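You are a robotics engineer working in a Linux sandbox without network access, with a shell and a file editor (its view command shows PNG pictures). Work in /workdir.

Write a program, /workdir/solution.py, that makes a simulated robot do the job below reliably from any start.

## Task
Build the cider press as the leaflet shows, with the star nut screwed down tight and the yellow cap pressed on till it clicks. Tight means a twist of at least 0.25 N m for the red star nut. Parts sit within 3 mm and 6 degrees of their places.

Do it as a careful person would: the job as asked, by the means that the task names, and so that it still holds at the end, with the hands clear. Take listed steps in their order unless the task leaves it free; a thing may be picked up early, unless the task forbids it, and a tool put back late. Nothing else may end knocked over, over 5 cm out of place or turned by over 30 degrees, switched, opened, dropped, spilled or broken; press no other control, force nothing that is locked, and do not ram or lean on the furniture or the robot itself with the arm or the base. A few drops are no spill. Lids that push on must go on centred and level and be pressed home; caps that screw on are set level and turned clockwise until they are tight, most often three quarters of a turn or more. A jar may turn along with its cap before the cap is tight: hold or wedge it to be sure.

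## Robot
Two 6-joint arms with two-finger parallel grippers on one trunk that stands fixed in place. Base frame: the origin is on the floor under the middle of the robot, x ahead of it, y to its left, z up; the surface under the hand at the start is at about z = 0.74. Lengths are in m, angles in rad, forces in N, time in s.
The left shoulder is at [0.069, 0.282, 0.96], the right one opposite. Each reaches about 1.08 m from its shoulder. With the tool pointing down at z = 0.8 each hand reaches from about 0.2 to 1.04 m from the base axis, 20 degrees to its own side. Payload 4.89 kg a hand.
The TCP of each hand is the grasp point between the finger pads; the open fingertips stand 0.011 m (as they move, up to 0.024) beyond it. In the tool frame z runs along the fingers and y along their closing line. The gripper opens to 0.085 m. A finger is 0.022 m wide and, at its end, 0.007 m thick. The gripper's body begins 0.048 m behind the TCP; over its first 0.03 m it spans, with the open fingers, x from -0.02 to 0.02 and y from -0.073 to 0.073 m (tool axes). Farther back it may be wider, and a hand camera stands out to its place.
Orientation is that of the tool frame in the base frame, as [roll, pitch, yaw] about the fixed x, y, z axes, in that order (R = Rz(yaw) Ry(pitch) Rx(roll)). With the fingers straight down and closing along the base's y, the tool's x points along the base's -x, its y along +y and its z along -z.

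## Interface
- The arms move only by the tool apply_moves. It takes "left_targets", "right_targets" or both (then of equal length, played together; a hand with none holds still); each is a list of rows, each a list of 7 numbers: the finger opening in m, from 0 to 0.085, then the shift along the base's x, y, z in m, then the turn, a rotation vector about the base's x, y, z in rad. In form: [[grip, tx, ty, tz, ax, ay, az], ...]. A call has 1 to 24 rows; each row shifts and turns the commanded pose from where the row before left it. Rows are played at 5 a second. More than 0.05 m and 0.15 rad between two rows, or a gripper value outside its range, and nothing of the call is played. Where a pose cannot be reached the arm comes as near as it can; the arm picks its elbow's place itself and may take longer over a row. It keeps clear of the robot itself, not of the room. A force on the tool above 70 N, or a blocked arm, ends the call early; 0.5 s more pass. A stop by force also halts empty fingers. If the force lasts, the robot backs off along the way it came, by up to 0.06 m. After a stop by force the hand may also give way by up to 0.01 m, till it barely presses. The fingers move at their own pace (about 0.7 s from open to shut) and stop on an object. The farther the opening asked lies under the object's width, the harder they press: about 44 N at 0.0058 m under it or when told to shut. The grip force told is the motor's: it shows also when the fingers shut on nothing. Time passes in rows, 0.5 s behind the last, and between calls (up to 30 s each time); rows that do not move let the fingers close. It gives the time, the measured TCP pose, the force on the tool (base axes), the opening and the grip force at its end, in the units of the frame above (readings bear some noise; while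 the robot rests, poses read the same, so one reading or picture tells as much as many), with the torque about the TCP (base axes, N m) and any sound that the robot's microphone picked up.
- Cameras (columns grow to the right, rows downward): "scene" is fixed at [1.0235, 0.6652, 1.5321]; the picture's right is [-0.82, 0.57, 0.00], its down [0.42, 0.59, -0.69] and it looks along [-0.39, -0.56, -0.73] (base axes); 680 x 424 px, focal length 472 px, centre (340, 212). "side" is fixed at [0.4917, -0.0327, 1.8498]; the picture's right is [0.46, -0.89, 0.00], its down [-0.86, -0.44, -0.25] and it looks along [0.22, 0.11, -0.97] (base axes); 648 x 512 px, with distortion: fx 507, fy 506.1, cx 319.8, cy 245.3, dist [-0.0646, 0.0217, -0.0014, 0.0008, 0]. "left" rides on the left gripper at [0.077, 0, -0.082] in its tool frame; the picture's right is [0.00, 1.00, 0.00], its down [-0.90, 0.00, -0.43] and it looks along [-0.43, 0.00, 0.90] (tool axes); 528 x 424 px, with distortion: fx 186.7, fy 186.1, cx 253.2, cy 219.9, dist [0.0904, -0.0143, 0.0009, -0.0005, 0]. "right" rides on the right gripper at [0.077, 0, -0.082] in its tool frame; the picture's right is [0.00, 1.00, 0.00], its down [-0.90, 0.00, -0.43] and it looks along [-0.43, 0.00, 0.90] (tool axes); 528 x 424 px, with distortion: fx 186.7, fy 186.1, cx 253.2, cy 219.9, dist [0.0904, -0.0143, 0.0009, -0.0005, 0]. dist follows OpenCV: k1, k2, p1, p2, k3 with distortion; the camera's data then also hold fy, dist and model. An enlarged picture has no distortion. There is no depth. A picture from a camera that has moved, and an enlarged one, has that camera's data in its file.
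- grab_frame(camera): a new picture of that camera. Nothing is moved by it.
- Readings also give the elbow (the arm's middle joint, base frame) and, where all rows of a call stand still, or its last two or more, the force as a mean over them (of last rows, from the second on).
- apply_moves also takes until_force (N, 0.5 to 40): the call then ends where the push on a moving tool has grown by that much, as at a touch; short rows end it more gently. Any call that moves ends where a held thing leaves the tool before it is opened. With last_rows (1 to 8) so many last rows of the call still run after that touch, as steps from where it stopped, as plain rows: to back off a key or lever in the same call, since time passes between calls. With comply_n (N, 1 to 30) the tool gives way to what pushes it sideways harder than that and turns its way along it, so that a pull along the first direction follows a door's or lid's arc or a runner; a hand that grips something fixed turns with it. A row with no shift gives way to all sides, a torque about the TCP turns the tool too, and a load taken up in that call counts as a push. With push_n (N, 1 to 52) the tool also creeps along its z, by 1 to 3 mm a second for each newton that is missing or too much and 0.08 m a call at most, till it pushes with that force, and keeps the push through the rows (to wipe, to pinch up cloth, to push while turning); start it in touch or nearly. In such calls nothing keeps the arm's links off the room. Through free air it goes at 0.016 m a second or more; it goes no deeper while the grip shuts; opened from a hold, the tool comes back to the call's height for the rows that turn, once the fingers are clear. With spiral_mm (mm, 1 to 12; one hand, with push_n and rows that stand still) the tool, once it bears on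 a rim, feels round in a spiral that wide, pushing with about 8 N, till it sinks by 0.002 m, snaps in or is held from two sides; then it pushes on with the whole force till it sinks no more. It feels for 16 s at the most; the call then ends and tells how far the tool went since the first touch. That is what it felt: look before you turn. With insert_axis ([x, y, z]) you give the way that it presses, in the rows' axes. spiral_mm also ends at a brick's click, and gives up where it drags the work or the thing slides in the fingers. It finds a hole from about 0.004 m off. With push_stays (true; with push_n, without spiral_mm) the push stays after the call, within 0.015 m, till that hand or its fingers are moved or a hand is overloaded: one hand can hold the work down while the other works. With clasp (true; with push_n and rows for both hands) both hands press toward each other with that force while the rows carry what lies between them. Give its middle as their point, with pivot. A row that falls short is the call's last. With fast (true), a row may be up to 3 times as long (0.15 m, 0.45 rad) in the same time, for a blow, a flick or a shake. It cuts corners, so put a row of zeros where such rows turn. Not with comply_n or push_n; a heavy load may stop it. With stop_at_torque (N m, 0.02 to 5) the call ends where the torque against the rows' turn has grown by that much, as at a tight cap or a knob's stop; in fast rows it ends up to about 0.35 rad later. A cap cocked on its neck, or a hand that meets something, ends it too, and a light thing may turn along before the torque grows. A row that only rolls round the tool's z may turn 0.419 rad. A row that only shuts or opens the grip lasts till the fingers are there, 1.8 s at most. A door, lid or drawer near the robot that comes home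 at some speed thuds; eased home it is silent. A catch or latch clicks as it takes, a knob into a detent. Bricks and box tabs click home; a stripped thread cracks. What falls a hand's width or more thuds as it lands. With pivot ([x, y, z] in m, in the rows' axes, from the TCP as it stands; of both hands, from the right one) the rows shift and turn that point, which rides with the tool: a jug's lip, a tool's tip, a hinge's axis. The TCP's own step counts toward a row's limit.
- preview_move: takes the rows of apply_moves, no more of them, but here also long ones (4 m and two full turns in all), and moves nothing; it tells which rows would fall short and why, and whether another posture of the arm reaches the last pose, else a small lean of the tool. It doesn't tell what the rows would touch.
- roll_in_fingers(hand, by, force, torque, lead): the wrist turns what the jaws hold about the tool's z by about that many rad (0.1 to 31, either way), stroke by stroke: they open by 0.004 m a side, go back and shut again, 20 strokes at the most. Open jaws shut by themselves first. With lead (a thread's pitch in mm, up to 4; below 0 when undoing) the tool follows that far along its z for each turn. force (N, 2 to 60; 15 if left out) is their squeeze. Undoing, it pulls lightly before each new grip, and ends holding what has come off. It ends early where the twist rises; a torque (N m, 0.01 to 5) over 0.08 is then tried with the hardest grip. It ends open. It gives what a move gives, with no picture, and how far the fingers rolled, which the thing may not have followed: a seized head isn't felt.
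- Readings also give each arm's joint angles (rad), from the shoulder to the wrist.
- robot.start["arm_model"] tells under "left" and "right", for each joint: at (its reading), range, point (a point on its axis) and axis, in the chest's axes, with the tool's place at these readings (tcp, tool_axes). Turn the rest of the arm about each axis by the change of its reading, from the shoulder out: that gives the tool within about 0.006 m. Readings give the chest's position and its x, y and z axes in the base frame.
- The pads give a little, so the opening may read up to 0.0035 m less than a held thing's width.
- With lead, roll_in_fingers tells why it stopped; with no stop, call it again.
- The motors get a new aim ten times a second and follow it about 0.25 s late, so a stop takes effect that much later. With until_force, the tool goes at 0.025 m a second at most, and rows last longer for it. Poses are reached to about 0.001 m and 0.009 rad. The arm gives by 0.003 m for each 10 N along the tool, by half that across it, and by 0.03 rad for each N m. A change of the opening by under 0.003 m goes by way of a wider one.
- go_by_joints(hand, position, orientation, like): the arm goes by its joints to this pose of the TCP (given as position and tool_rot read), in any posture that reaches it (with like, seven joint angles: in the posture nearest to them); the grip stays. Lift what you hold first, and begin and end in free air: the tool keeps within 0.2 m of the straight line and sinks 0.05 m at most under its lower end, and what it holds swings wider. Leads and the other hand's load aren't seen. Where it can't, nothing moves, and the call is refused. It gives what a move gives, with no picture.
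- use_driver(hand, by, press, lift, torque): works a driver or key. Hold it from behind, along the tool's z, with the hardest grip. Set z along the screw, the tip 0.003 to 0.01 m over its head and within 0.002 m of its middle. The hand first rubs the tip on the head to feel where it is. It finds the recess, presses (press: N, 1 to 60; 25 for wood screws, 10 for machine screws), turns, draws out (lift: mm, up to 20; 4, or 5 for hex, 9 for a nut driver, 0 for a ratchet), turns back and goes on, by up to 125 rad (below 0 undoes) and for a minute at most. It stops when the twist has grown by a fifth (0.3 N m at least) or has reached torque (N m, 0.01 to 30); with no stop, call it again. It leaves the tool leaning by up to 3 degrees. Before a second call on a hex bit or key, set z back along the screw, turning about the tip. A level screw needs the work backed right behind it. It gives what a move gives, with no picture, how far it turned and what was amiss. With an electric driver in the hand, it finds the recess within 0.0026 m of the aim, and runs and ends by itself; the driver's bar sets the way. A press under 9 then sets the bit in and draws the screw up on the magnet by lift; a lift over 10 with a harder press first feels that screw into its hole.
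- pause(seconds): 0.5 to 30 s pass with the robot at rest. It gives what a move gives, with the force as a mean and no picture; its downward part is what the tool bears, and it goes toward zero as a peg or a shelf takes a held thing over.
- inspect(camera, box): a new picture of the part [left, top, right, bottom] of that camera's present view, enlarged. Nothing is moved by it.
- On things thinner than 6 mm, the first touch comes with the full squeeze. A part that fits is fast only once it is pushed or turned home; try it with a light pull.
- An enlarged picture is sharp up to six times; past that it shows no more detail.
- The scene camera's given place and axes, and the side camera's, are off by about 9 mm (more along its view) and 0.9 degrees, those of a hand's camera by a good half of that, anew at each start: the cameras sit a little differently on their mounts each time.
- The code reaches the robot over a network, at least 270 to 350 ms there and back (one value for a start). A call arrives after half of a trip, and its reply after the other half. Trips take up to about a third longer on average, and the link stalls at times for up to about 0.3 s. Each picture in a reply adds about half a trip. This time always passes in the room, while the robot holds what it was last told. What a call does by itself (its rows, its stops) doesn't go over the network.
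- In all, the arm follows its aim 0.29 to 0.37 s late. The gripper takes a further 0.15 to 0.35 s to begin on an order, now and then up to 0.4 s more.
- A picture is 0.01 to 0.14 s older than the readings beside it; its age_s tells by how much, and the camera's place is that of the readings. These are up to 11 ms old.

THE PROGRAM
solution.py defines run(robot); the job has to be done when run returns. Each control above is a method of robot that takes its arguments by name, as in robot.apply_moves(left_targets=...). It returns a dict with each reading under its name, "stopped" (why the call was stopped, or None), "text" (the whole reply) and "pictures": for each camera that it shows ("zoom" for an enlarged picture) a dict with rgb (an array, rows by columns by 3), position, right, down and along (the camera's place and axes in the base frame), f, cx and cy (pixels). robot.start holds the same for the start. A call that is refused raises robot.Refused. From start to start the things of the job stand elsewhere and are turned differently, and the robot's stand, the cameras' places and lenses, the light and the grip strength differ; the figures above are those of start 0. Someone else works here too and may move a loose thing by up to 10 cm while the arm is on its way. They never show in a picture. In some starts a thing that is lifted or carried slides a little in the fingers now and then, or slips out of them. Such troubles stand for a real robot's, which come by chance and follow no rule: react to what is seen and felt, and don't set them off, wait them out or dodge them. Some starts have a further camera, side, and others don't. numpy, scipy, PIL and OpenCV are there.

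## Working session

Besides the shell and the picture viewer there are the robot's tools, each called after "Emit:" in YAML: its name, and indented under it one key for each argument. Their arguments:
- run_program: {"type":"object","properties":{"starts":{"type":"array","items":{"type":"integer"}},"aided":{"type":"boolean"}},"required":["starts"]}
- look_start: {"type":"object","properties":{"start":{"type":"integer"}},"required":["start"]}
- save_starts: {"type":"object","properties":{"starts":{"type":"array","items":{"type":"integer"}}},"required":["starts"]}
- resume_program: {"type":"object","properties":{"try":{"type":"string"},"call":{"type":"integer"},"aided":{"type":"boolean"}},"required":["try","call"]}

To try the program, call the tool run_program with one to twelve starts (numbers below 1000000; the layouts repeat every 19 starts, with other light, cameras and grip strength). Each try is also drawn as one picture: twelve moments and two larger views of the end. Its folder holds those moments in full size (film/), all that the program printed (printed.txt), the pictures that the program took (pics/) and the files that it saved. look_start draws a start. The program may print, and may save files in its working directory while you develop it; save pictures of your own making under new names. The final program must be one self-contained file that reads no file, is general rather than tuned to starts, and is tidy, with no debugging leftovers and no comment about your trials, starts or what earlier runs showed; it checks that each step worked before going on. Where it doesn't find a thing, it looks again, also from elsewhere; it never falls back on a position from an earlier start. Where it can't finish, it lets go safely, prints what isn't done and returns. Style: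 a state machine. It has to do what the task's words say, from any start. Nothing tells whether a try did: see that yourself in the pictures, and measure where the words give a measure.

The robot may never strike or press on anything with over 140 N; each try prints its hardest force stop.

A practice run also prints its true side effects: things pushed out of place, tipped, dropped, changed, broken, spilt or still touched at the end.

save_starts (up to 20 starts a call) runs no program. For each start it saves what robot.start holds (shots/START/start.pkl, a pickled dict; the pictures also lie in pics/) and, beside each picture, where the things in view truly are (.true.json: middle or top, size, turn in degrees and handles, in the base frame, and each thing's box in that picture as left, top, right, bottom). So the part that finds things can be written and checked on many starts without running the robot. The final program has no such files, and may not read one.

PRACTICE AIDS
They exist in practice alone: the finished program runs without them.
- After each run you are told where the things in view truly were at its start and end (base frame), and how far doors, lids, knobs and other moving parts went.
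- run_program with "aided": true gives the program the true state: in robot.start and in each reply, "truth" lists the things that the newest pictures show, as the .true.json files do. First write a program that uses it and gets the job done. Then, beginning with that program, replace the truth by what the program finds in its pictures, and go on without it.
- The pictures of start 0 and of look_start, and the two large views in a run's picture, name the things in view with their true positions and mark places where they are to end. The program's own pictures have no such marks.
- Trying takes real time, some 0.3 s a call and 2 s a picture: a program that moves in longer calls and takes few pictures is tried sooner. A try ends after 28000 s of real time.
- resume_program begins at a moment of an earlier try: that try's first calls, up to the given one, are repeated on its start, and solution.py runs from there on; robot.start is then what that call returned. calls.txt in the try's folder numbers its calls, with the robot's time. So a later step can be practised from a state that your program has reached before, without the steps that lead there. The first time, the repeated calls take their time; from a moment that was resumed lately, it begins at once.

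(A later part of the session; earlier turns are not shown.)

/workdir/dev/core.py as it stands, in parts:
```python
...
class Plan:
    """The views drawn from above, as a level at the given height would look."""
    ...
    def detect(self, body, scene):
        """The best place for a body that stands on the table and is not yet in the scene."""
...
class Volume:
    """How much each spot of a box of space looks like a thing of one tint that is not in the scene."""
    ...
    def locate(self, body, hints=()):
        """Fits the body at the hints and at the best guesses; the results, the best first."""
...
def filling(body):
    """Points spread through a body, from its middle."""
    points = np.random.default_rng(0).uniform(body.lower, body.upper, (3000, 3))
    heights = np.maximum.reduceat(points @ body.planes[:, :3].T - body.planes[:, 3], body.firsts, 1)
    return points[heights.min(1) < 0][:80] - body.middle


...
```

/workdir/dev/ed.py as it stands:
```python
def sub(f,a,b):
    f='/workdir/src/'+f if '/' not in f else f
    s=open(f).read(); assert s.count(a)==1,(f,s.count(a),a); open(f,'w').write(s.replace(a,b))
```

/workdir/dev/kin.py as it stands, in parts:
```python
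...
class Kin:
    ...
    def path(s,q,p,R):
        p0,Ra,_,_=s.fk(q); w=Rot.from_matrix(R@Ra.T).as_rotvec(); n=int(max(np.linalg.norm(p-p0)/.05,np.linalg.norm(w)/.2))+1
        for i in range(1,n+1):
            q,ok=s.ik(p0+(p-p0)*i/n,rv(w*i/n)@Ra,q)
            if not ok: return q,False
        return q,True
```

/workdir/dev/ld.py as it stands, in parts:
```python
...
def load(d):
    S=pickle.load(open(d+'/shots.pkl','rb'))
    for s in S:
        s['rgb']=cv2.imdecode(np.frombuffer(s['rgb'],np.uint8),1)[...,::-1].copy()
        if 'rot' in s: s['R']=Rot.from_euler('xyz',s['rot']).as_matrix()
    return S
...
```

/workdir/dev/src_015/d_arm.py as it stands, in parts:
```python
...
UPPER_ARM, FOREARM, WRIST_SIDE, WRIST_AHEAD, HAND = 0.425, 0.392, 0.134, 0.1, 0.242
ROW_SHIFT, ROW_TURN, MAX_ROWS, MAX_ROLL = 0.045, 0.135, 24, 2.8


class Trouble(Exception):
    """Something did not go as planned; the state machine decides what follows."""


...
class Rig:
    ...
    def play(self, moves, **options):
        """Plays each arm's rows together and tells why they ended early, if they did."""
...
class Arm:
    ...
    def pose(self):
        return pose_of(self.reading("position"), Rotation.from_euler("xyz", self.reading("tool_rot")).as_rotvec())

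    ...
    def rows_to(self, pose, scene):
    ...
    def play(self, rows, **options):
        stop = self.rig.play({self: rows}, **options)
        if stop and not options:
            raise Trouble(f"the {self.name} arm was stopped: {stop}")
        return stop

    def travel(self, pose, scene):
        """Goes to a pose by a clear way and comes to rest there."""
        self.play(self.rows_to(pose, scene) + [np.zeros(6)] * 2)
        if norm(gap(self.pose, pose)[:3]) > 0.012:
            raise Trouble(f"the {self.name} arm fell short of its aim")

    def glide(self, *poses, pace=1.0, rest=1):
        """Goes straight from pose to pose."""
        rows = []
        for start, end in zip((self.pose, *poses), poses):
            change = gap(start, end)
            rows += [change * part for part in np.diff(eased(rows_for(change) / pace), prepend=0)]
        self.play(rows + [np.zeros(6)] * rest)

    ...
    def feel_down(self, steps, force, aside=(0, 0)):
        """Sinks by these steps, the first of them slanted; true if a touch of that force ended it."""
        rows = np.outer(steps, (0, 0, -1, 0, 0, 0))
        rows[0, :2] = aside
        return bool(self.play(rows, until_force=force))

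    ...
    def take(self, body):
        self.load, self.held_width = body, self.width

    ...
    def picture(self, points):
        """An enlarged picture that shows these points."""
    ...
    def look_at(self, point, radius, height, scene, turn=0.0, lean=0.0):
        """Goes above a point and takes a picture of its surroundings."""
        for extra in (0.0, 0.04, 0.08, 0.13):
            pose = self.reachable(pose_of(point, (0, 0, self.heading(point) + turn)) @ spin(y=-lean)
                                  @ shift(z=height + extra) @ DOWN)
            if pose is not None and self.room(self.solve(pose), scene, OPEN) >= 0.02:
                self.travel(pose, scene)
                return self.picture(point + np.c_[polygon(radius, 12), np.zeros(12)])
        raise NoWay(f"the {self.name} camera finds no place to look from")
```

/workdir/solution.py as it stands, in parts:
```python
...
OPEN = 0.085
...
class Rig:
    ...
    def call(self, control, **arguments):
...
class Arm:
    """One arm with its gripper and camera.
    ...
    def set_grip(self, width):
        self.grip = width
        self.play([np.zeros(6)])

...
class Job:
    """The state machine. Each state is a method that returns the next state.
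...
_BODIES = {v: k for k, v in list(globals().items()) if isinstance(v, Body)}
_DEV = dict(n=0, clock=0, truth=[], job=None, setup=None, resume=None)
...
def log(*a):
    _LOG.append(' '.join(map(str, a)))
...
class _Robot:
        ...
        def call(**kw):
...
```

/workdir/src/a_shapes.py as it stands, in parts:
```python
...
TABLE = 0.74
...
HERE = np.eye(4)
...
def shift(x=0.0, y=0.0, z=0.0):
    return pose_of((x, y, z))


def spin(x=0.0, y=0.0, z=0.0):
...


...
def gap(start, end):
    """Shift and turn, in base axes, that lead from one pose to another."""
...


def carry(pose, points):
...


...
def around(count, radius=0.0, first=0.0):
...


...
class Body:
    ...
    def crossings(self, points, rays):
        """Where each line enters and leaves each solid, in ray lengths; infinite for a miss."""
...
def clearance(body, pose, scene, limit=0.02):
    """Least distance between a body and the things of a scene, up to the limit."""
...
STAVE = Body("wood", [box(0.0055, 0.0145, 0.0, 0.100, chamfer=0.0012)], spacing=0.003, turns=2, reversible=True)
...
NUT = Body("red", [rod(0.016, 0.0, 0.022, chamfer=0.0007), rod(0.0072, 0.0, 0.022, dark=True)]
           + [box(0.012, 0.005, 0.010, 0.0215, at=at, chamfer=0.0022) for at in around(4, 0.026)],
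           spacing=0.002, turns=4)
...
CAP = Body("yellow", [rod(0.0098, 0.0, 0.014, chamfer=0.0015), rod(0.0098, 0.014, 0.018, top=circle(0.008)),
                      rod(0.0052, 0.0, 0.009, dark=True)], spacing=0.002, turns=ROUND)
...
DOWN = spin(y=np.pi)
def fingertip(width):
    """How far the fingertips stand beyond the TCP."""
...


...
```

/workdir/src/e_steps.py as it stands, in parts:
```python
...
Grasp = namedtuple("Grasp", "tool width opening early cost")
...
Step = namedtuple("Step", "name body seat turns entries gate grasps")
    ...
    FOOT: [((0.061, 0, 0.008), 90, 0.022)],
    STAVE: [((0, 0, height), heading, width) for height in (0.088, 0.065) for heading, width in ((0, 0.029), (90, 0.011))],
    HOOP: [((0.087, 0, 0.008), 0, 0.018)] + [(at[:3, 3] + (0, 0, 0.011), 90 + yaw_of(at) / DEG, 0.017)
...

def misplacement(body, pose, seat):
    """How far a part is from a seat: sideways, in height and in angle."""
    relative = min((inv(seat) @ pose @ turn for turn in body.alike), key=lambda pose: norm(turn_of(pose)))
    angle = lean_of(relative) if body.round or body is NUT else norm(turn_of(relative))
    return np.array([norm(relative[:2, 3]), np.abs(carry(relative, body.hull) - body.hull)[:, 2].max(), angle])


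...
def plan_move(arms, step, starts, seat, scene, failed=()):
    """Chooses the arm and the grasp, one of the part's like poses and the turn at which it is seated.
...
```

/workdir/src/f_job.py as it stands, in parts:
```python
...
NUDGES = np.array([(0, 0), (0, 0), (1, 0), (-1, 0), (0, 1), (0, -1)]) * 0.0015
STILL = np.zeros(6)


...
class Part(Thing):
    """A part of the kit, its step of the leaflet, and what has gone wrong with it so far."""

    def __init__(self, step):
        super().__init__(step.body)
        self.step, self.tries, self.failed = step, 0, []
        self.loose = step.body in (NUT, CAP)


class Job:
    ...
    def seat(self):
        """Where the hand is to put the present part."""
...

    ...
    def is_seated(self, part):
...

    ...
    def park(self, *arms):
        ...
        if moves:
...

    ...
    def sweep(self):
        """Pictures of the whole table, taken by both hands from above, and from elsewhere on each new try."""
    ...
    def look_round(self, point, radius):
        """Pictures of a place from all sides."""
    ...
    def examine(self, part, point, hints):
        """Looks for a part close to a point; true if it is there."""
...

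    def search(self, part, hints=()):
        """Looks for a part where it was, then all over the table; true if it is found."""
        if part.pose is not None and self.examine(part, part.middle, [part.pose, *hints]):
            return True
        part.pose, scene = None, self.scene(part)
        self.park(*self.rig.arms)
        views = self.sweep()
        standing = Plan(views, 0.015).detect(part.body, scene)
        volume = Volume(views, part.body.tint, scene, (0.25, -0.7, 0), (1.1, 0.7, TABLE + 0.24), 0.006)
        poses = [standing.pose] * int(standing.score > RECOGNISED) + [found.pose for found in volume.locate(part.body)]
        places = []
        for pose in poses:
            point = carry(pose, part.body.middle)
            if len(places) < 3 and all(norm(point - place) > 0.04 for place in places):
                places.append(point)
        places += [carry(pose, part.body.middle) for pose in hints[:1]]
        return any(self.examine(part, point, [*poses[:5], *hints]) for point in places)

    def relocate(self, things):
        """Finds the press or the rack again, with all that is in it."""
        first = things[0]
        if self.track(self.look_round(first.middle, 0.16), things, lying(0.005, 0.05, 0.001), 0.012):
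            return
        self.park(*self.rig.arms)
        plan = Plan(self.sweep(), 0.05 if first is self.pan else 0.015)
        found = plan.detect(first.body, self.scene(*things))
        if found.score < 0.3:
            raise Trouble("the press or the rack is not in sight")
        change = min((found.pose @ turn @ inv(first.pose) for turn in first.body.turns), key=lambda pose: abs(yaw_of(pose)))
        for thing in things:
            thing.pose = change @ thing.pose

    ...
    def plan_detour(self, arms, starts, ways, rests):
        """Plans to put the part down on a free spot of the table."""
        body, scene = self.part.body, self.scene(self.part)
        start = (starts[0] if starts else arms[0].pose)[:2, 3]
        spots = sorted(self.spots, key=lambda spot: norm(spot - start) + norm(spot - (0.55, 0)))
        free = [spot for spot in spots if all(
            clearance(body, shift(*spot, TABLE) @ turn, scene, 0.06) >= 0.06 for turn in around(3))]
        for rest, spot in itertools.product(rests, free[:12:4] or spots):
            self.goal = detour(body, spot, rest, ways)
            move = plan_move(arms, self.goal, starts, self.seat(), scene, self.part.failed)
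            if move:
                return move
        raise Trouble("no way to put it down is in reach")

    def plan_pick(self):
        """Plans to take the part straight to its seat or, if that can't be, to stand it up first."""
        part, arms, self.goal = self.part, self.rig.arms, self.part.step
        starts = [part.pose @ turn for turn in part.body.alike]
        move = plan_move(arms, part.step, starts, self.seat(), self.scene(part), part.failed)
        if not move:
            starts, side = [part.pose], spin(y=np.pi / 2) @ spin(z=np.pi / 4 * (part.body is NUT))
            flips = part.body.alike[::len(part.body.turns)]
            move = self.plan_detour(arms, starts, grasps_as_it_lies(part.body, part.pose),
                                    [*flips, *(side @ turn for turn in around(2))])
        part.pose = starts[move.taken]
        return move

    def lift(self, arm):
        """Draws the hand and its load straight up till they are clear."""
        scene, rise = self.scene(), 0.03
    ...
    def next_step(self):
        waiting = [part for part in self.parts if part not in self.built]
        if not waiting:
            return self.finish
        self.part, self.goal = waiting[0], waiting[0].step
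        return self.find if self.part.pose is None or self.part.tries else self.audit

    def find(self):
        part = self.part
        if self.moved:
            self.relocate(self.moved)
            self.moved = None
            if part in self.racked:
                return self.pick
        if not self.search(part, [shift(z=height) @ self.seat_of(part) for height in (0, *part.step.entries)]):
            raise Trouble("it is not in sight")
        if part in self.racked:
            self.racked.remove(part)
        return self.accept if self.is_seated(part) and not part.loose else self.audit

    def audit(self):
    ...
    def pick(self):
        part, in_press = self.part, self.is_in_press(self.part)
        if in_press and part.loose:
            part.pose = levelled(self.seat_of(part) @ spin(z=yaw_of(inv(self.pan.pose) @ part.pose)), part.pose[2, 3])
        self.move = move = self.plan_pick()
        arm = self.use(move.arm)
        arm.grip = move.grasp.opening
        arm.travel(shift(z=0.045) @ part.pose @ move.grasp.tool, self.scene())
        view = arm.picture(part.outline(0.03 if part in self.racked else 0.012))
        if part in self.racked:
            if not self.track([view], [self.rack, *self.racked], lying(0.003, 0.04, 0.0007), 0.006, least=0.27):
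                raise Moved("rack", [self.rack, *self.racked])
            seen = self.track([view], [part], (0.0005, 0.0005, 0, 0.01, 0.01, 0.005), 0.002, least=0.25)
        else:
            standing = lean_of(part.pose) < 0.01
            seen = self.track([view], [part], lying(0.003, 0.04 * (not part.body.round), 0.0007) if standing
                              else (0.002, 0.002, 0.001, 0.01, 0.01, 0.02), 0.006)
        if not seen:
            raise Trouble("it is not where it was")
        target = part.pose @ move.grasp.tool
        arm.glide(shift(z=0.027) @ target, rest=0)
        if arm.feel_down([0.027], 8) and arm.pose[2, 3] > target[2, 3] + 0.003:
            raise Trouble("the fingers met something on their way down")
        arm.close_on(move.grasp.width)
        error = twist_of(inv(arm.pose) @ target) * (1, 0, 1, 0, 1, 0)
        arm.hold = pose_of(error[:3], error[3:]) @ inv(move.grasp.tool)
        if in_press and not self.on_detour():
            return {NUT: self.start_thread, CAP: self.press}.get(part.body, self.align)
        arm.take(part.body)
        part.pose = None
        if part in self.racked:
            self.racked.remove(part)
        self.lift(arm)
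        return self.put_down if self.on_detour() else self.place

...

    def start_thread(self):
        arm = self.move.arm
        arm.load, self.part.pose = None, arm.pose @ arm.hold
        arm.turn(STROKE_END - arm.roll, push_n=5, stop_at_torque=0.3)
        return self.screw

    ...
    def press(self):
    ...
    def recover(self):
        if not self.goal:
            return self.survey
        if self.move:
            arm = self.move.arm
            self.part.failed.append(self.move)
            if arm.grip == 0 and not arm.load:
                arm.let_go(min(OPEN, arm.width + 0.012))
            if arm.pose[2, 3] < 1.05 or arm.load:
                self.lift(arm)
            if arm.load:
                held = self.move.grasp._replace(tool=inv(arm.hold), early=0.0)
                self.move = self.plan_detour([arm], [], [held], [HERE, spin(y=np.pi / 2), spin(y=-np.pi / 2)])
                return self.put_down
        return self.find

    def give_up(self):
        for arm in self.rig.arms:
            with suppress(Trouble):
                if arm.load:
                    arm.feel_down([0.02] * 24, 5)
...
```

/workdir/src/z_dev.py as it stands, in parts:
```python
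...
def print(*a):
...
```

```bash
cd /workdir && cat src/z_dev.py build.py dev/x4.py dev/t22.py dev/vt.py dev/x5.py
```

```text
# ================= development only =================
import re, pickle, time, traceback, base64, zlib
np.set_printoptions(precision=2, suppress=True, linewidth=200)
_LOG = []
_FITS = []
_VIEWS = {}
_BODIES = {v: k for k, v in list(globals().items()) if isinstance(v, Body)}
_DEV = dict(n=0, clock=0, truth=[], job=None, setup=None, resume=None)
_print = print
def log(*a):
    _LOG.append(' '.join(map(str, a)))
def print(*a):
    log('PRINT', *a); _print('%d' % _DEV['n'], *a)
def _p(p):
    return '[%.1f %.1f %.1f y%.1f l%.1f]' % (*(p[:3, 3] * 1e3), yaw_of(p) / DEG, lean_of(p) / DEG)
def _tw(t):
    return '(%.1f %.1f %.1f | %.1f %.1f %.1f)' % (*(t[:3] * 1e3), *(t[3:] / DEG))
class _Robot:
    def __init__(s, r):
        s.r, s.start, s.Refused = r, r.start, r.Refused
    def __getattr__(s, name):
        def call(**kw):
            _DEV['n'] += 1
            rep = getattr(s.r, name)(**kw)
            if rep.get('truth') is not None and rep.get('pictures'): _DEV['truth'] = rep['truth']
            if name == 'inspect':
                if _DEV['n'] < 4: log(list(rep))
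                return rep
            for h in ('left', 'right'):
                if h + '_targets' in kw or kw.get('hand') == h:
                    rows = np.array(kw.get(h + '_targets', [[0] * 7]))
                    opts = {k: v for k, v in kw.items() if 'targets' not in k}
                    text = rep['text']
                    extra = ' '.join(l for l in text.split('\n') if not l.startswith(('left_', 'right_', 'chest', 'clock')) and 'joints allow' not in l)
                    extra = extra.replace('the force on the tool changed by as much as was asked', 'FORCE').replace('the torque grew by the amount asked', 'TORQUE').replace('stopped in ', '')
                    extra = re.sub(r'; the commanded pose[^.]*?(\.\s|$)', ' ', re.sub(r'\((left|right) hand\)', '', extra))[:200]
                    log('  #%d t%.0f %s %s n%d g%.0f sum%s %s -> %s y%.1f w%.1f gf%.0f F%s T%s %s' % (
                        _DEV['n'], rep['clock'], name[:5], h[0], len(rows), rows[-1, 0] * 1e3, _tw(rows[:, 1:].sum(0)), opts or '',
                        np.round(np.array(rep[h + '_position']) * 1e3, 1), rep[h + '_tool_rot'][2] / DEG, rep[h + '_width'] * 1e3, rep[h + '_grasp_force'],
                        np.array(rep[h + '_contact_force']), np.array(rep[h + '_wrist_torque']), extra))
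            _DEV['clock'] = rep.get('clock', 0)
            return rep
        return call
_view_init = View.__init__
def _vi(s, *a):
    _view_init(s, *a); s.n = _DEV['n']; _VIEWS[s.n] = (s.lens, s.tool, s.width)
View.__init__ = _vi
_group_init = Group.__init__
def _gi(s, origin, things):
    _group_init(s, origin, things); s.items = [(_BODIES[b], inv(origin) @ p) for b, p in things]
Group.__init__ = _gi
_fit = fit
_TN = dict(PAN='pan', FOOT='foot', STAVE='stave', HOOP='hoop', PLATE='plate', BLOCK='block', THRUST='thrust')
def fit(views, body, pose, freedom, span, scene=(), frame=None):
    f = _fit(views, body, pose, freedom, span, scene, frame)
    items = getattr(body, 'items', None) or [(_BODIES[body], np.eye(4))]
    name = items[0][0]
    _FITS.append(dict(views=[(v.n, v.lens.mount, v.width) for v in views], items=items, start=pose, pose=f.pose, score=f.score, freedom=freedom, span=span,
                      frame=frame, scene=[(_BODIES[b], p) for b, p in scene], state=_DEV.get('state')))
    if _DEV.get('state') not in ('survey', 'calibrate', 'take_stock') and not _DEV.get('quiet'):
        tr = ''
        c = carry(f.pose, globals()[name].middle)
        T = [t for t in _DEV['truth'] if name in _TN and _TN[name] in t['name'] and views[-1].n == _DEV['n']]
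        if T:
            t = min(T, key=lambda t: norm(t['centre'] - c)); tr = 'truth-fit %s yaw %s tilt %s' % (np.round((t['centre'] - c) * 1e3, 1), t['yaw'], t['tilt'])
        d = gap(pose, f.pose) if frame is None else twist_of(inv(frame) @ f.pose @ inv(pose) @ frame)
        log('  #%d fit %s%s s%.2f n%d %s d%s %s' % (views[0].n, name, '+%d' % (len(items) - 1) if len(items) > 1 else '', f.score, f.seen, _p(f.pose), _tw(d), tr))
    return f
_feel = Arm.feel_down
def _fd(s, *a):
    r = _feel(s, *a); j = _DEV['job']
    if s.load and j.goal:
        log('     height %.1f off %s' % (j.height() * 1e3, _tw(gap(j.seat() @ j.move.seated, s.pose @ s.hold))))
    return r
Arm.feel_down = _fd
def _wrap(name):
    f = getattr(Job, name)
    def g(s):
        _DEV['state'] = name
        log('== %s %s  #%d t%.0f cpu%.0f' % (name, s.part.step.name if s.goal else '', _DEV['n'], _DEV['clock'], time.process_time()))
        r = f(s)
        if name in ('take_stock', 'calibrate'):
            log([(_BODIES[t.body], None if t.pose is None else _p(t.pose)) for t in (s.pan, s.rack, s.leaflet, *s.parts) if t.body is not STAVE])
            log([_tw(twist_of(inv(CAMERA) @ a.lens.mount)) for a in s.rig.arms])
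            if name == 'take_stock' and _DEV['setup']: return _DEV['setup'](s) or r
        return r
    g.__name__ = name
    setattr(Job, name, g)
for _n in ('survey', 'calibrate', 'take_stock', 'find', 'pick', 'place', 'screw', 'audit', 'align', 'start_thread', 'press', 'release', 'check', 'recover', 'finish', 'tighten', 'put_down', 'give_up'):
    if hasattr(Job, _n): _wrap(_n)
_locate = Volume.locate
_LOCS = []
def _lc(s, body, hints=()):
    _DEV['quiet'] = True; n0 = len(_FITS); t0 = time.process_time()
    r = _locate(s, body, hints)
    _DEV['quiet'] = False; del _FITS[n0:]
    name = _BODIES[body]
    T = [t for t in _DEV['truth'] if name in _TN and _TN[name] in t['name']]
    _LOCS.append(dict(views=[v.n for v in s.views], name=name, scene=[(_BODIES[b], p) for b, p in s.scene], hints=list(hints), lower=s.lower, upper=s.points[-1, -1, -1], cell=s.cell,
                      results=[(f.pose, f.score, f.seen) for f in r], truth=T))
    log('  #%d LOCATE%d %s cpu%.0f' % (_DEV['n'], len(_LOCS) - 1, name, time.process_time() - t0), *['s%.2f n%d %s' % (f.score, f.seen, _p(pose_of(carry(f.pose, body.middle), turn_of(f.pose)))) for f in r[:3]])
    if T and r:
        t = min(T, key=lambda t: norm(t['centre'] - carry(r[0].pose, body.middle))); log('     truth', np.round(np.array(t['centre']) * 1e3), t['yaw'], t['tilt'])
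    return r
Volume.locate = _lc
_seated = Job.is_seated
def _is(s, p):
    log('     misplacement', p.step.name, misplacement(p.body, p.pose, s.seat_of(p)) * (1e3, 1e3, 1 / DEG)); return _seated(s, p)
Job.is_seated = _is
_cal = calibrate
def calibrate(*a):
    r = _cal(*a); log('  calibration %.2f' % r[1]); return r
_plan = plan_move
def plan_move(*a, **k):
    m = _plan(*a, **k)
    log('  plan', a[1].name, 'none' if not m else '')
    if m: log('     ', m.arm.name, 'tilt %.0f w%.0f early %.1f' % (np.degrees(np.arcsin(-m.grasp.tool[2, 0])), m.grasp.width * 1e3, m.grasp.early * 1e3))
    return m
def run(robot):
    try:
        job = _DEV['job'] = Job(_Robot(robot))
        job.run()
    except Exception:
        print(traceback.format_exc()[-900:])
    finally:
        _print('end t%.0f calls %d' % (_DEV['clock'], _DEV['n']))
        open('log.txt', 'w').write('\n'.join(_LOG) + '\n')
        pickle.dump(_FITS, open('fits.pkl', 'wb')); pickle.dump(_LOCS, open('locs.pkl', 'wb'))
        pickle.dump({n: (l.mount, t, w) for n, (l, t, w) in _VIEWS.items()}, open('views.pkl', 'wb'))
import sys,glob
src=''.join(open(f).read() for f in sorted(glob.glob('/workdir/src/[a-y]_*.py')))
open('/workdir/dev/core.py','w').write(src)
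if len(sys.argv)>1:
    if sys.argv[1]!='final': src+='\n\n'+open('/workdir/src/z_dev.py').read()+'\n'+(open(sys.argv[1]).read() if sys.argv[1]!='dev' else '')
    open('/workdir/solution.py','w').write(src)
import random
_R = random.Random()
_travel = Arm.travel
_dropped = set()
def _tr(s, pose, scene):
    j = _DEV['job']
    key = j.parts.index(j.part)
    if not (s.load and _DEV['state'] == 'place' and key not in _dropped): return _travel(s, pose, scene)
    _dropped.add(key); _R.seed(int(j.pan.pose[0, 3] * 1e6) + key)
    if _R.random() > (0.3 if s.load is STAVE else 0.75): return _travel(s, pose, scene)
    rows = s.rows_to(pose, scene); k = _R.randrange(len(rows))
    rows = [[0.0 if i < k else min(OPEN, s.width + 0.008), *map(float, r)] for i, r in enumerate(rows[:k + 3] + [STILL] * 2)]
    log('  INDUCED DROP at row %d' % k)
    if len(rows) > 24: s.rig.call('apply_moves', **{s.name + '_targets': rows[:-24]})
    s.rig.call('apply_moves', **{s.name + '_targets': rows[-24:]})
    s.load = None; s.set_grip(0.0)
    raise Trouble('induced drop')
Arm.travel = _tr
from vt import *
import sys
run=sys.argv[1]; LL=pickle.load(open(f'/workdir/runs/{run}/locs.pkl','rb'))
for k in map(int,sys.argv[2:]):
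    L=LL[k]; body=B(L['name']); V=[getview(run,n) for n in L['views']]; t=time.time()
    vol=Volume(V,body.tint,[(B(b),p) for b,p in L['scene']],L['lower'],L['upper']+1e-6,L['cell'])
    R=vol.locate(body,L['hints'])
    print(k,L['name'],'%.0fs'%(time.time()-t),[np.round(np.array(t['centre'])*1e3) for t in L['truth']][:1])
    for f in R[:4]: print('    s%.2f n%d'%(f.score,f.seen),np.round(carry(f.pose,body.middle)*1e3,1),'lean %.0f'%(lean_of(f.pose)/DEG),'sup %.2f'%vol.support(carry(f.pose, filling(body) + body.middle)[None])[0],'foot %.2f'%vol.footing(body,f.pose))
from core import *
from ld import load,grid
import time,pickle,json
np.set_printoptions(precision=2,suppress=True,linewidth=170)
def mkviews(S,lenses=None):
    lenses=lenses or {h:Lens() for h in('left','right')}
    V=[]
    for s in S:
        v=View(s,lenses[s['hand']],min(.085,s.get('width',.085))); v.s=s; V.append(v)
    return V,lenses
def draw(v,items,scene=(),k=2):
    im=cv2.resize(((np.clip(np.exp(v.levels[0])-10,0,255)/255.)**.7*255).astype(np.uint8),None,fx=k,fy=k,interpolation=cv2.INTER_CUBIC)
    for body,pose in items:
        P,T,N,c,w=v.visible_edges(body,pose,[x for x in list(scene)+list(items) if x[1] is not pose])
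        for u,ww in zip(v.project(P),w): cv2.circle(im,tuple(int(a) for a in np.round((u*k+(k-1)/2)*4)),5,(0,255,0) if ww>.9 else (0,255,255) if ww>.5 else (0,80,255),-1,cv2.LINE_AA,shift=2)
    return im
def show(p): return f"{p[0,3]*1e3:.2f} {p[1,3]*1e3:.2f} {p[2,3]*1e3:.2f} yaw {yaw_of(p)/DEG:.2f} lean {lean_of(p)/DEG:.2f}"
from scipy.spatial import cKDTree
def resid(items,body,span=.002,scene=lambda p:()):
    """items: (view,pose). Per shape and level: outward and upward correction of the model in mm."""
    pts=[(k,r) for k,s in enumerate(body.shapes) for r in s.edges(.001)]
    tree=cKDTree([r[:3] for k,r in pts]); G={}
    for v,pose in items:
        e=v.measure(body,pose,scene(pose),span)
        if e is None: continue
        R=e.response; o=np.arange(-15,16)[None]*e.steps[:,None]
        pk=np.zeros_like(R); pk[:,1:-1]=np.tanh(2*R[:,1:-1])*(R[:,1:-1]>=R[:,:-2])*(R[:,1:-1]>R[:,2:])
        b=np.clip((pk*np.exp(-.5*(o/span*1.3)**2)).argmax(1),1,29); i=np.arange(len(b))
        a,m,c=R[i,b-1],R[i,b],R[i,b+1]; off=o[i,b]+np.clip((c-a)/(4*m-2*a-2*c+1e-9),-.5,.5)*e.steps
        loc=carry(inv(pose),e.points); n=e.normals@pose[:3,:3]
        for j,t in enumerate(tree.query(loc)[1]):
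            k,r=pts[t]; lvl='top' if r[8]>.9 else 'low' if r[8]<-.9 else 'side'
            wall=r[9:12] if lvl!='side' else unit(r[6:9]+r[9:12])
            if m[j]>.1: G.setdefault((k,lvl,float(e.weights[j])),[]).append((n[j]@wall,n[j][2],off[j],m[j]))
    for key in sorted(G):
        g=np.array(G[key])
        if len(g)<12: continue
        x=least_squares(lambda x:np.r_[g[:,:2]@x-g[:,2]*1e3,x*[.1,.3]],[0.,0],loss='cauchy',f_scale=.3).x
        print(key,len(g),'out %.2f up %.2f'%tuple(x),'med %.2f mad %.2f resp %.2f'%(np.median(g[:,2])*1e3,np.median(abs(g[:,:2]@x-g[:,2]*1e3)),np.median(g[:,3])))
import core,glob,os
def getview(run,n,mount=None,width=.085):
    calls=[int(l.split()[0]) for l in open(f'/workdir/runs/{run}/calls.txt') if 'inspect' in l]
    files=sorted(glob.glob(f'/workdir/runs/{run}/pics/*_zoom.json'),key=lambda p:int(p.split('/')[-1].split('_')[0]))
    d=files[calls.index(n)-(len(calls)-len(files))][:-5]
    J=json.load(open(d+'.json')); pic={k:np.array(v) if isinstance(v,list) else v for k,v in J.items()}
    pic['rgb']=cv2.imread(d+'.png')[...,::-1].copy()
    L=mount if isinstance(mount,Lens) else Lens()
    if mount is not None and not isinstance(mount,Lens): L.mount=mount
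    vp=f'/workdir/runs/{run}/views.pkl'
    if os.path.exists(vp):
        m,tool,width=pickle.load(open(vp,'rb'))[n]
        if mount is None: L.mount=m
    else: tool=pose_of(pic['position'],Rotation.from_matrix(np.column_stack([pic[k] for k in('right','down','along')])).as_rotvec())@inv(CAMERA)
    v=View(pic,L,tool,width); v.n=n; return v
def fits(run): return pickle.load(open(f'/workdir/runs/{run}/fits.pkl','rb'))
def B(n): return getattr(core,n)
def sheet(run,ns,out='/workdir/s1.png',cols=3,scale=.6,raw=False):
    F=fits(run); ims=[]
    for n in ns:
        fs=[f for f in F if f['views'][0][0]==n]
        if not fs: ims.append(draw(getview(run,n),[])); continue
        best={}
        for f in fs:
            k=f['items'][0][0]
            if k not in best or f['score']>best[k]['score']+.06: best[k]=f
        f=fs[0]; v=getview(run,*f['views'][0])
        ims.append(draw(v,[] if raw else [(B(b),f['pose']@p) for f in best.values() for b,p in f['items']],[]))
    grid(ims,out,cols,scale,ns)
def _setup(j):
    j.steps = [s for s in j.steps if s.body in (FOOT, PLATE, BLOCK, THRUST, NUT, CAP)]
_DEV['setup'] = _setup
```

View /workdir/s1.png

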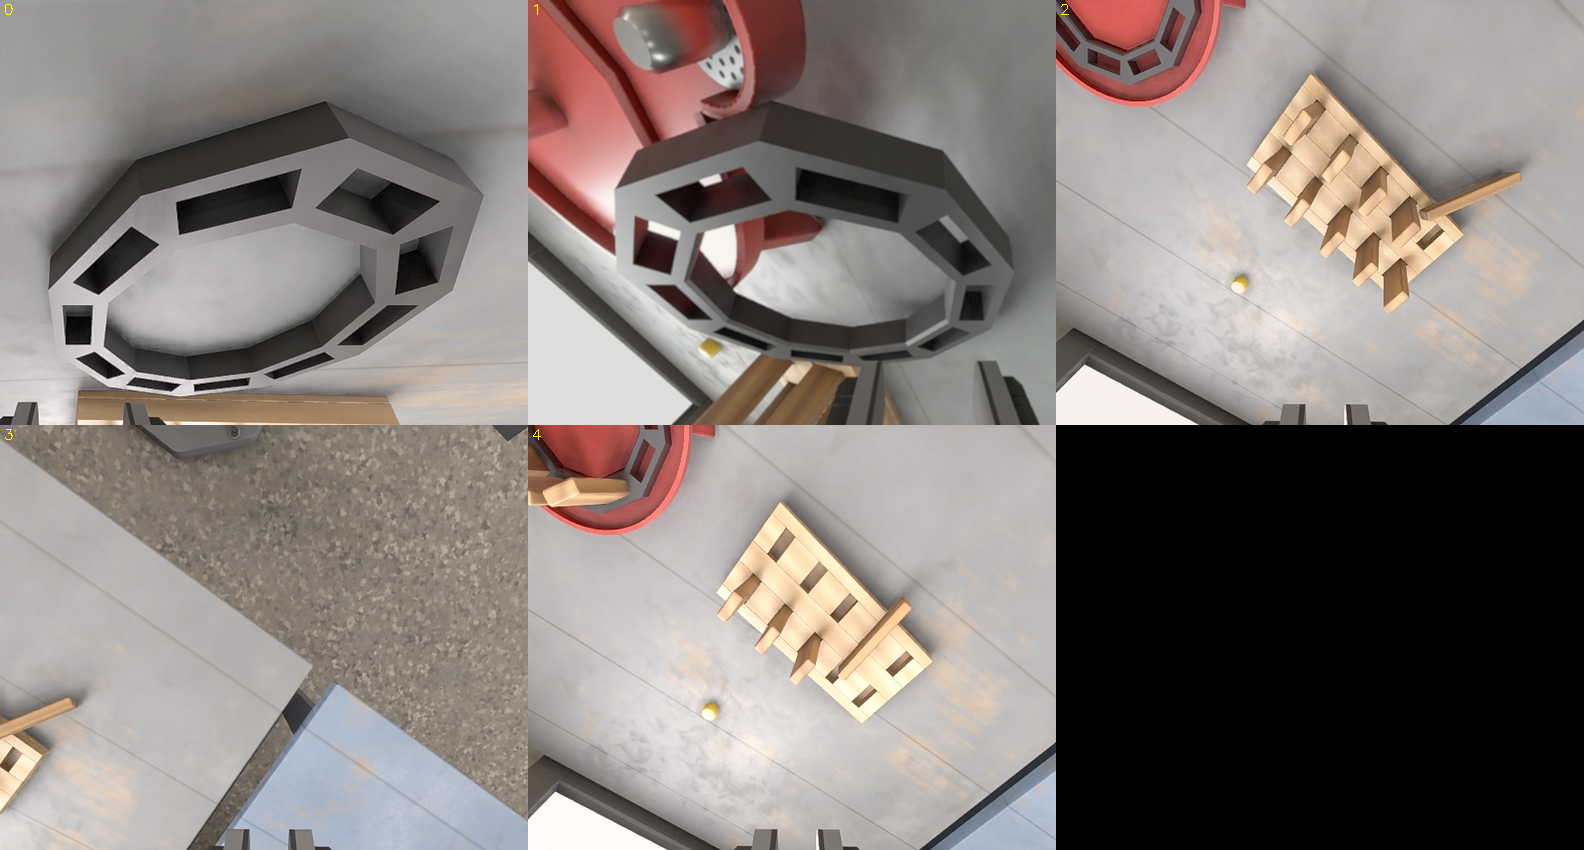

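```bash
cd /workdir && grep -l "left the tool" runs/*/log.txt 2>/dev/null; grep -h "left the tool" runs/*/log.txt | cut -c1-260 | head -20; echo; grep -B3 "fell short" runs/016_start*/log.txt | cut -c1-330 | head -12; python3 -c "
import cv2; print(cv2.__version__, hasattr(cv2,'createLineSegmentDetector'))"; python3 - <<'E'
import pickle
L=pickle.load(open('/workdir/runs/016_start3/locs.pkl','rb'))
print(L[2]['truth'][:2])
E
```

```text
runs/006_start1/log.txt
runs/008_start32/log.txt
runs/015_start14/log.txt
  #165 t395 apply l n17 g0 sum(-204.2 -81.3 197.5 | -0.3 0.1 -7.6)  -> [ 719.7   21.6 1027.9] w0.1 gf17 F[ 0.1 -0.1 -0.2] T[ 0.    0.01 -0.03] left joints allow a turn about the tool's z of: [2.793, -3.142] heard: thud stopped in row 16 (left hand): the held t
  #286 t658 apply l n18 g0 sum(194.0 1.4 195.7 | 0.1 0.5 -20.3)  -> [ 599.5   -4.9 1034.8] w0.0 gf29 F[-1.7  0.   1.5] T[ 0.04 -0.18  0.03] heard: thud row 10 : the held thing left the tool 
  #316 t735 apply r n20 g0 sum(225.7 160.5 196.7 | 0.4 0.2 -7.3)  -> [ 551.2 -159.4  796.1] w0.1 gf29 F[ 0.4  0.2 -0.2] T[-0.01  0.    0.02] row 1 : the held thing left the tool 
  #98 t278 apply r n20 g0 sum(-143.8 308.9 198.4 | -0.0 -0.1 30.2)  -> [ 730.5  -11.  1024. ] y-152.6 w0.2 gf22 F[-0.1 -0.2 -0.7] T[ 0.02  0.04 -0.01] heard: thud row 17 : the held thing left the tool 
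  #143 t390 apply r n23 g0 sum(184.2 426.7 197.9 | -0.1 -0.0 20.7)  -> [ 534.7 -415.3  945.7] y159.4 w0.0 gf24 F[ 1.1  0.2 -1.1] T[0.04 0.04 0.03] row 7 : the held thing left the tool 

runs/016_start3/log.txt-  #182 t527 apply r n17 g85 sum(-23.4 68.9 2.5 | -34.0 -3.5 -104.9)  -> [ 344.8 -331.4  984.2] y35.8 w85.4 gf0 F[0.3 0.  1.3] T[-0.02 -0.06  0.02] 
runs/016_start3/log.txt-  #184 t531 apply r n15 g85 sum(-73.4 32.2 77.1 | -0.8 -2.2 82.8)  -> [ 271.3 -298.9 1060.7] y118.5 w85.4 gf0 F[0.3 0.3 0.4] T[ 0.02 -0.03 -0.01] 
runs/016_start3/log.txt-  #186 t536 apply r n20 g85 sum(-23.0 -89.6 0.6 | 13.9 -4.5 84.1)  -> [ 222.3 -382.2 1097.5] y178.9 w85.4 gf0 F[ 0.   0.3 -0.7] T[ 0.02  0.03 -0.03] right hand out of reach, approached as far as the arm can: row 12 (row 12: the arm would meet the robot's body; short by 0.001 m and 0.07 rad)
runs/016_start3/log.txt:PRINT stave: the right arm fell short of its aim
--
runs/016_start3/log.txt-  #388 t1045 apply r n14 g85 sum(-205.1 146.9 -152.8 | -20.9 -0.3 -74.2)  -> [ 316.3 -323.5  987.2] y35.3 w85.4 gf0 F[-0.1 -0.8 -0.7] T[ 0.02 -0.02 -0.01] 
runs/016_start3/log.txt-  #390 t1049 apply r n15 g85 sum(-79.3 43.8 126.8 | -0.5 -2.2 83.1)  -> [ 236.7 -279.6 1113.5] y118.3 w85.4 gf0 F[-0.7  0.4 -0.5] T[ 0.   -0.01  0.01] 
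runs/016_start3/log.txt-  #392 t1053 apply r n16 g85 sum(10.3 -95.0 -48.0 | 13.8 -4.7 83.9)  -> [ 215.  -360.1 1082.9] y-177.5 w85.4 gf0 F[ 0.8 -0.3  0.1] T[ 0.03  0.04 -0.04] right hand out of reach, approached as far as the arm can: row 11 (row 11: the arm would meet the robot's body; short by 0.008 m and 0.105 rad)
runs/016_start3/log.txt:PRINT stave: the right arm fell short of its aim
--
runs/016_start3/log.txt-  #508 t1386 apply r n13 g85 sum(-190.1 147.9 -151.8 | -21.0 -0.1 -72.4)  -> [ 330.3 -322.   987.8] y36.6 w85.4 gf0 F[-0.3  0.   0.4] T[0.01 0.   0.  ] 
runs/016_start3/log.txt-  #510 t1390 apply r n15 g85 sum(-80.3 41.4 126.6 | -0.5 -2.2 83.1)  -> [ 250.3 -280.9 1115.4] y119.9 w85.4 gf0 F[ 0.2  0.  -0.4] T[0.02 0.01 0.02] 
4.12.0 True
[{'name': 'oak stave', 'centre': [0.673, 0.29, 0.768], 'size': [0.011, 0.029, 0.1], 'yaw': -123.0, 'tilt': 106, 'foot_top_z': [0.739, 0.796]}, {'name': 'oak stave', 'centre': [0.723, 0.246, 0.796], 'size': [0.011, 0.029, 0.1], 'yaw': -98.0, 'tilt': 0, 'foot_top_z': [0.746, 0.846]}]
```

```bash
cd /workdir && cp -r src dev/src_016 && python3 - <<'E'
import sys; sys.path.insert(0,'dev')
from ed import sub
# --- look_at takes its picture from as near as the arm gets
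sub('d_arm.py', """                self.travel(pose, scene)
                return self.picture(""", """                self.play(self.rows_to(pose, scene) + [STILL] * 2)
                return self.picture(""")
sub('d_arm.py', "ROW_SHIFT, ROW_TURN, MAX_ROWS, MAX_ROLL = 0.045, 0.135, 24, 2.8\n", "ROW_SHIFT, ROW_TURN, MAX_ROWS, MAX_ROLL = 0.045, 0.135, 24, 2.8\nSTILL = np.zeros(6)\n")
sub('f_job.py', "STILL = np.zeros(6)\n", "")
s=open('src/d_arm.py').read()
a,b=s.split("class Trouble")
open('src/d_arm.py','w').write(a+"class Trouble"+b.replace("np.zeros(6)","STILL"))
# --- steps
sub('e_steps.py', "for height in (0.088, 0.065) for heading", "for height in (0.088, 0.068, 0.05)\n            for heading")
sub('e_steps.py', '''def misplacement(''', '''def drags(body, pose, scene):
    """Steps that draw a part along under the shut fingertips, those that free it most first."""
    middle = carry(pose, body.middle)
    points = carry(pose, filling(body)[:20] * 0.7 + body.middle) + (0, 0, 1)
    points[:, 2] -= body.crossings(carry(inv(pose), points), np.tile(-pose[2, :3], (len(points), 1)))[0].min(1)
    touches = [Grasp(inv(pose) @ shift(*point) @ turn @ spin(y=tilt) @ DOWN @ shift(z=-fingertip(0)), 0.0, 0.0, 0.0,
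                     20 * norm((point - middle)[:2]) + abs(tilt))
               for point in points[np.isfinite(points[:, 2])] for turn in around(8) for tilt in (0, 0.3, -0.3)]

    def freedom(way):
        rooms = [[clearance(body, shift(*way * part) @ pose, [thing], 0.05) for thing in scene] for part in (0, 0.3, 0.6, 1)]
        return sum(rooms[-1]) - 20 * np.maximum(0, np.minimum(0, rooms[0]) - rooms).sum() - 0.1 * norm(way)

    ways = [at[:3, 3] for length in (0.02, 0.06) for at in around(16, length)]
    return [Step("drag", body, shift(*way) @ pose, [HERE], [0.0], shift(z=0.025), touches)
            for way in sorted(ways, key=freedom, reverse=True)]


def misplacement(''')
# --- job
sub('f_job.py', '''    """A part of the kit, its step of the leaflet, and what has gone wrong with it so far."""

    def __init__(self, step):
        super().__init__(step.body)
        self.step, self.tries, self.failed = step, 0, []
        self.loose = step.body in (NUT, CAP)
''', '''    """A part of the kit, its step of the leaflet, where it has been, and what has gone wrong with it."""

    def __init__(self, step):
        super().__init__(step.body)
        self.step, self.trail, self.tries, self.failed = step, [], 0, []
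        self.loose, self.put_off = step.body in (NUT, CAP), False
''')
old=open('src/f_job.py').read()
i,j=old.index("    def search(self, part, hints=()):"), old.index("    def relocate(self")
new='''    def scan(self, part, point, hints):
        """Looks for a part far round a point or, with no point, all over the table; true if it is found."""
        if point is None:
            self.park(*self.rig.arms)
            views, space = self.sweep(), ((0.25, -0.7, 0), (1.1, 0.7, TABLE + 0.24), 0.006)
        else:
            point = np.r_[max(point[0], 0.38), point[1], TABLE + 0.05]
            views, space = self.look_round(point, 0.17), (point - 0.17, point + 0.17, 0.004)
        scene = self.scene(part)
        results = Volume(views, part.body.tint, scene, *space).locate(part.body, hints)
        results.insert(0, Plan(views, 0.015).detect(part.body, scene))
        poses = [found.pose for found in sorted(results, key=lambda found: -found.score) if found.score > 0.25]
        places = []
        for place in (carry(pose, part.body.middle) for pose in poses):
            if all(norm(place - other) > 0.04 for other in places):
                places.append(place)
        return any(self.examine(part, place, [*poses[:5], *hints]) for place in places[:2])

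    def search(self, part, hints=()):
        """Looks for a part where it was, round there, all over the table, and on the rack and the press."""
        if part.pose is not None:
            if self.examine(part, part.middle, [part.pose, *hints]):
                return True
            part.trail.append(part.pose)
            part.pose = None
        points = [*(carry(pose, part.body.middle) for pose in part.trail[-1:]), None, self.rack.middle, self.pan.middle]
        return any(self.scan(part, point, [*hints, *part.trail[-2:]]) for point in points)

'''
open('src/f_job.py','w').write(old[:i]+new+old[j:])
sub('f_job.py', '''            if move:
                return move
        raise Trouble("no way to put it down is in reach")
''', '''            if move:
                return move
        return None
''')
sub('f_job.py', '''        part.pose = starts[move.taken]
        return move
''', '''        if move:
            part.pose = starts[move.taken]
        return move

    def plan_drag(self):
        """Plans to draw the part out of a corner in which the fingers can't get round it."""
        part, scene = self.part, self.scene(self.part)
        for self.goal in drags(part.body, part.pose, scene)[:8]:
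            move = plan_move(self.rig.arms, self.goal, [part.pose], self.seat(), scene, part.failed)
            if move:
                return move
        raise Trouble("the fingers can't get at it")

    def may_wait(self):
        """Whether a stave that is hard to get at can be left till the rack is empty."""
        part = self.part
        return (part.body is STAVE and not part.put_off and any(stave is not part for stave in self.racked)
                and (part.pose is None or norm((part.middle - self.pan.middle)[:2]) > 0.1))
''')
sub('f_job.py', '''            raise Trouble("it is not in sight")
        if part in self.racked:
            self.racked.remove(part)
        return self.accept if self.is_seated(part) and not part.loose else self.audit
''', '''            if self.may_wait():
                return self.put_off
            raise Trouble("it is not in sight")
        if part in self.racked:
            self.racked.remove(part)
        return self.accept if self.is_seated(part) and not part.loose else self.audit

    def put_off(self):
        """Lets the other staves go first, into the slots in their order."""
        staves = [part for part in self.parts if part.body is STAVE and part not in self.built]
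        first, steps = self.parts.index(self.part), [stave.step for stave in staves]
        self.parts[first:first + len(staves)] = staves = staves[1:] + staves[:1]
        for stave, step in zip(staves, steps):
            stave.step = step
        self.part.put_off = True
        return self.next_step
''')
sub('f_job.py', '''        self.move = move = self.plan_pick()
''', '''        move = self.plan_pick()
        if not move and self.may_wait():
            return self.put_off
        self.move = move = move or self.plan_drag()
''')
sub('f_job.py', '''        arm.glide(shift(z=0.027) @ target, rest=0)
''', '''        arm.glide(shift(z=0.027) @ target, rest=0)
        if self.goal.name == "drag":
            return self.drag
''')
sub('f_job.py', '''        arm.take(part.body)
        part.pose = None
''', '''        arm.take(part.body)
        part.trail.append(part.pose)
        part.pose = None
''')
sub('f_job.py', '''    def start_thread(self):
''', '''    def drag(self):
        arm, way = self.move.arm, gap(self.part.pose, self.seat()) * (1, 1, 0, 0, 0, 0)
        if arm.feel_down([0.02] + [0.002] * 8, 3):
            arm.play([way / 15] * 15, push_n=5)
            self.part.pose = shift(*way[:3]) @ self.part.pose
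        raise Trouble("it had to be drawn into the open")

    def start_thread(self):
''')
sub('f_job.py', '''            self.part.failed.append(self.move)
''', '''            self.part.failed.append(self.move)
            if self.part.pose is None:
                self.part.trail.append(arm.pose @ arm.hold)
''')
sub('f_job.py', '''                self.move = self.plan_detour([arm], [], [held], [HERE, spin(y=np.pi / 2), spin(y=-np.pi / 2)])
                return self.put_down
        return self.find
''', '''                move = self.plan_detour([arm], [], [held], [HERE, spin(y=np.pi / 2), spin(y=-np.pi / 2)])
                if not move:
                    raise Trouble("no place to put it down is in reach")
                self.move = move
                return self.put_down
            self.move = None
        return self.find
''')
sub('f_job.py', '''        self.part, self.goal = waiting[0], waiting[0].step
''', '''        self.part, self.goal, self.move = waiting[0], waiting[0].step, None
''')
sub('z_dev.py', "'put_down', 'give_up'):", "'put_down', 'give_up', 'put_off', 'drag'):")
E
python3 build.py && grep -n "put_off\|self.move = None" src/f_job.py
```

```text
29:        self.loose, self.put_off = step.body in (NUT, CAP), False
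266:        return (part.body is STAVE and not part.put_off and any(stave is not part for stave in self.racked)
381:                return self.put_off
387:    def put_off(self):
394:        self.part.put_off = True
421:            return self.put_off
596:            self.move = None
```

```bash
cd /workdir && cat > dev/drop.py <<'E'
import random
_R = random.Random()
_travel = Arm.travel
_dropped = set()
def _tr(s, pose, scene):
    j = _DEV['job']
    key = id(j.part)
    if not (s.load and _DEV['state'] == 'place' and key not in _dropped): return _travel(s, pose, scene)
    _dropped.add(key); _R.seed(int(j.pan.pose[0, 3] * 1e6) + len(_dropped))
    if _R.random() > _P.get(_BODIES[s.load], 0): return _travel(s, pose, scene)
    rows = s.rows_to(pose, scene); k = _R.randrange(len(rows))
    rows = [[0.0 if i < k else min(OPEN, s.width + 0.008), *map(float, r)] for i, r in enumerate(rows[:k + 3] + [STILL] * 2)]
    log('  INDUCED DROP at row %d' % k)
    if len(rows) > 24: s.rig.call('apply_moves', **{s.name + '_targets': rows[:-24]})
    s.rig.call('apply_moves', **{s.name + '_targets': rows[-24:]})
    s.load = None; s.set_grip(0.0)
    raise Trouble('induced drop')
Arm.travel = _tr
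def _ns(s):
    waiting = [p for p in s.parts if p not in s.built and _BODIES[p.body] in _ONLY]
    if not waiting: return s.finish
    s.part, s.goal, s.move = waiting[0], waiting[0].step, None
    return s.find if s.part.pose is None or s.part.tries else s.audit
Job.next_step = _ns
E
(echo "_P = dict(STAVE=0.45); _ONLY = ('FOOT', 'STAVE')"; cat dev/drop.py) > dev/x6.py && python3 build.py dev/x6.py && python3 -c "import ast;ast.parse(open('solution.py').read())"
```

```text
(no output)
```

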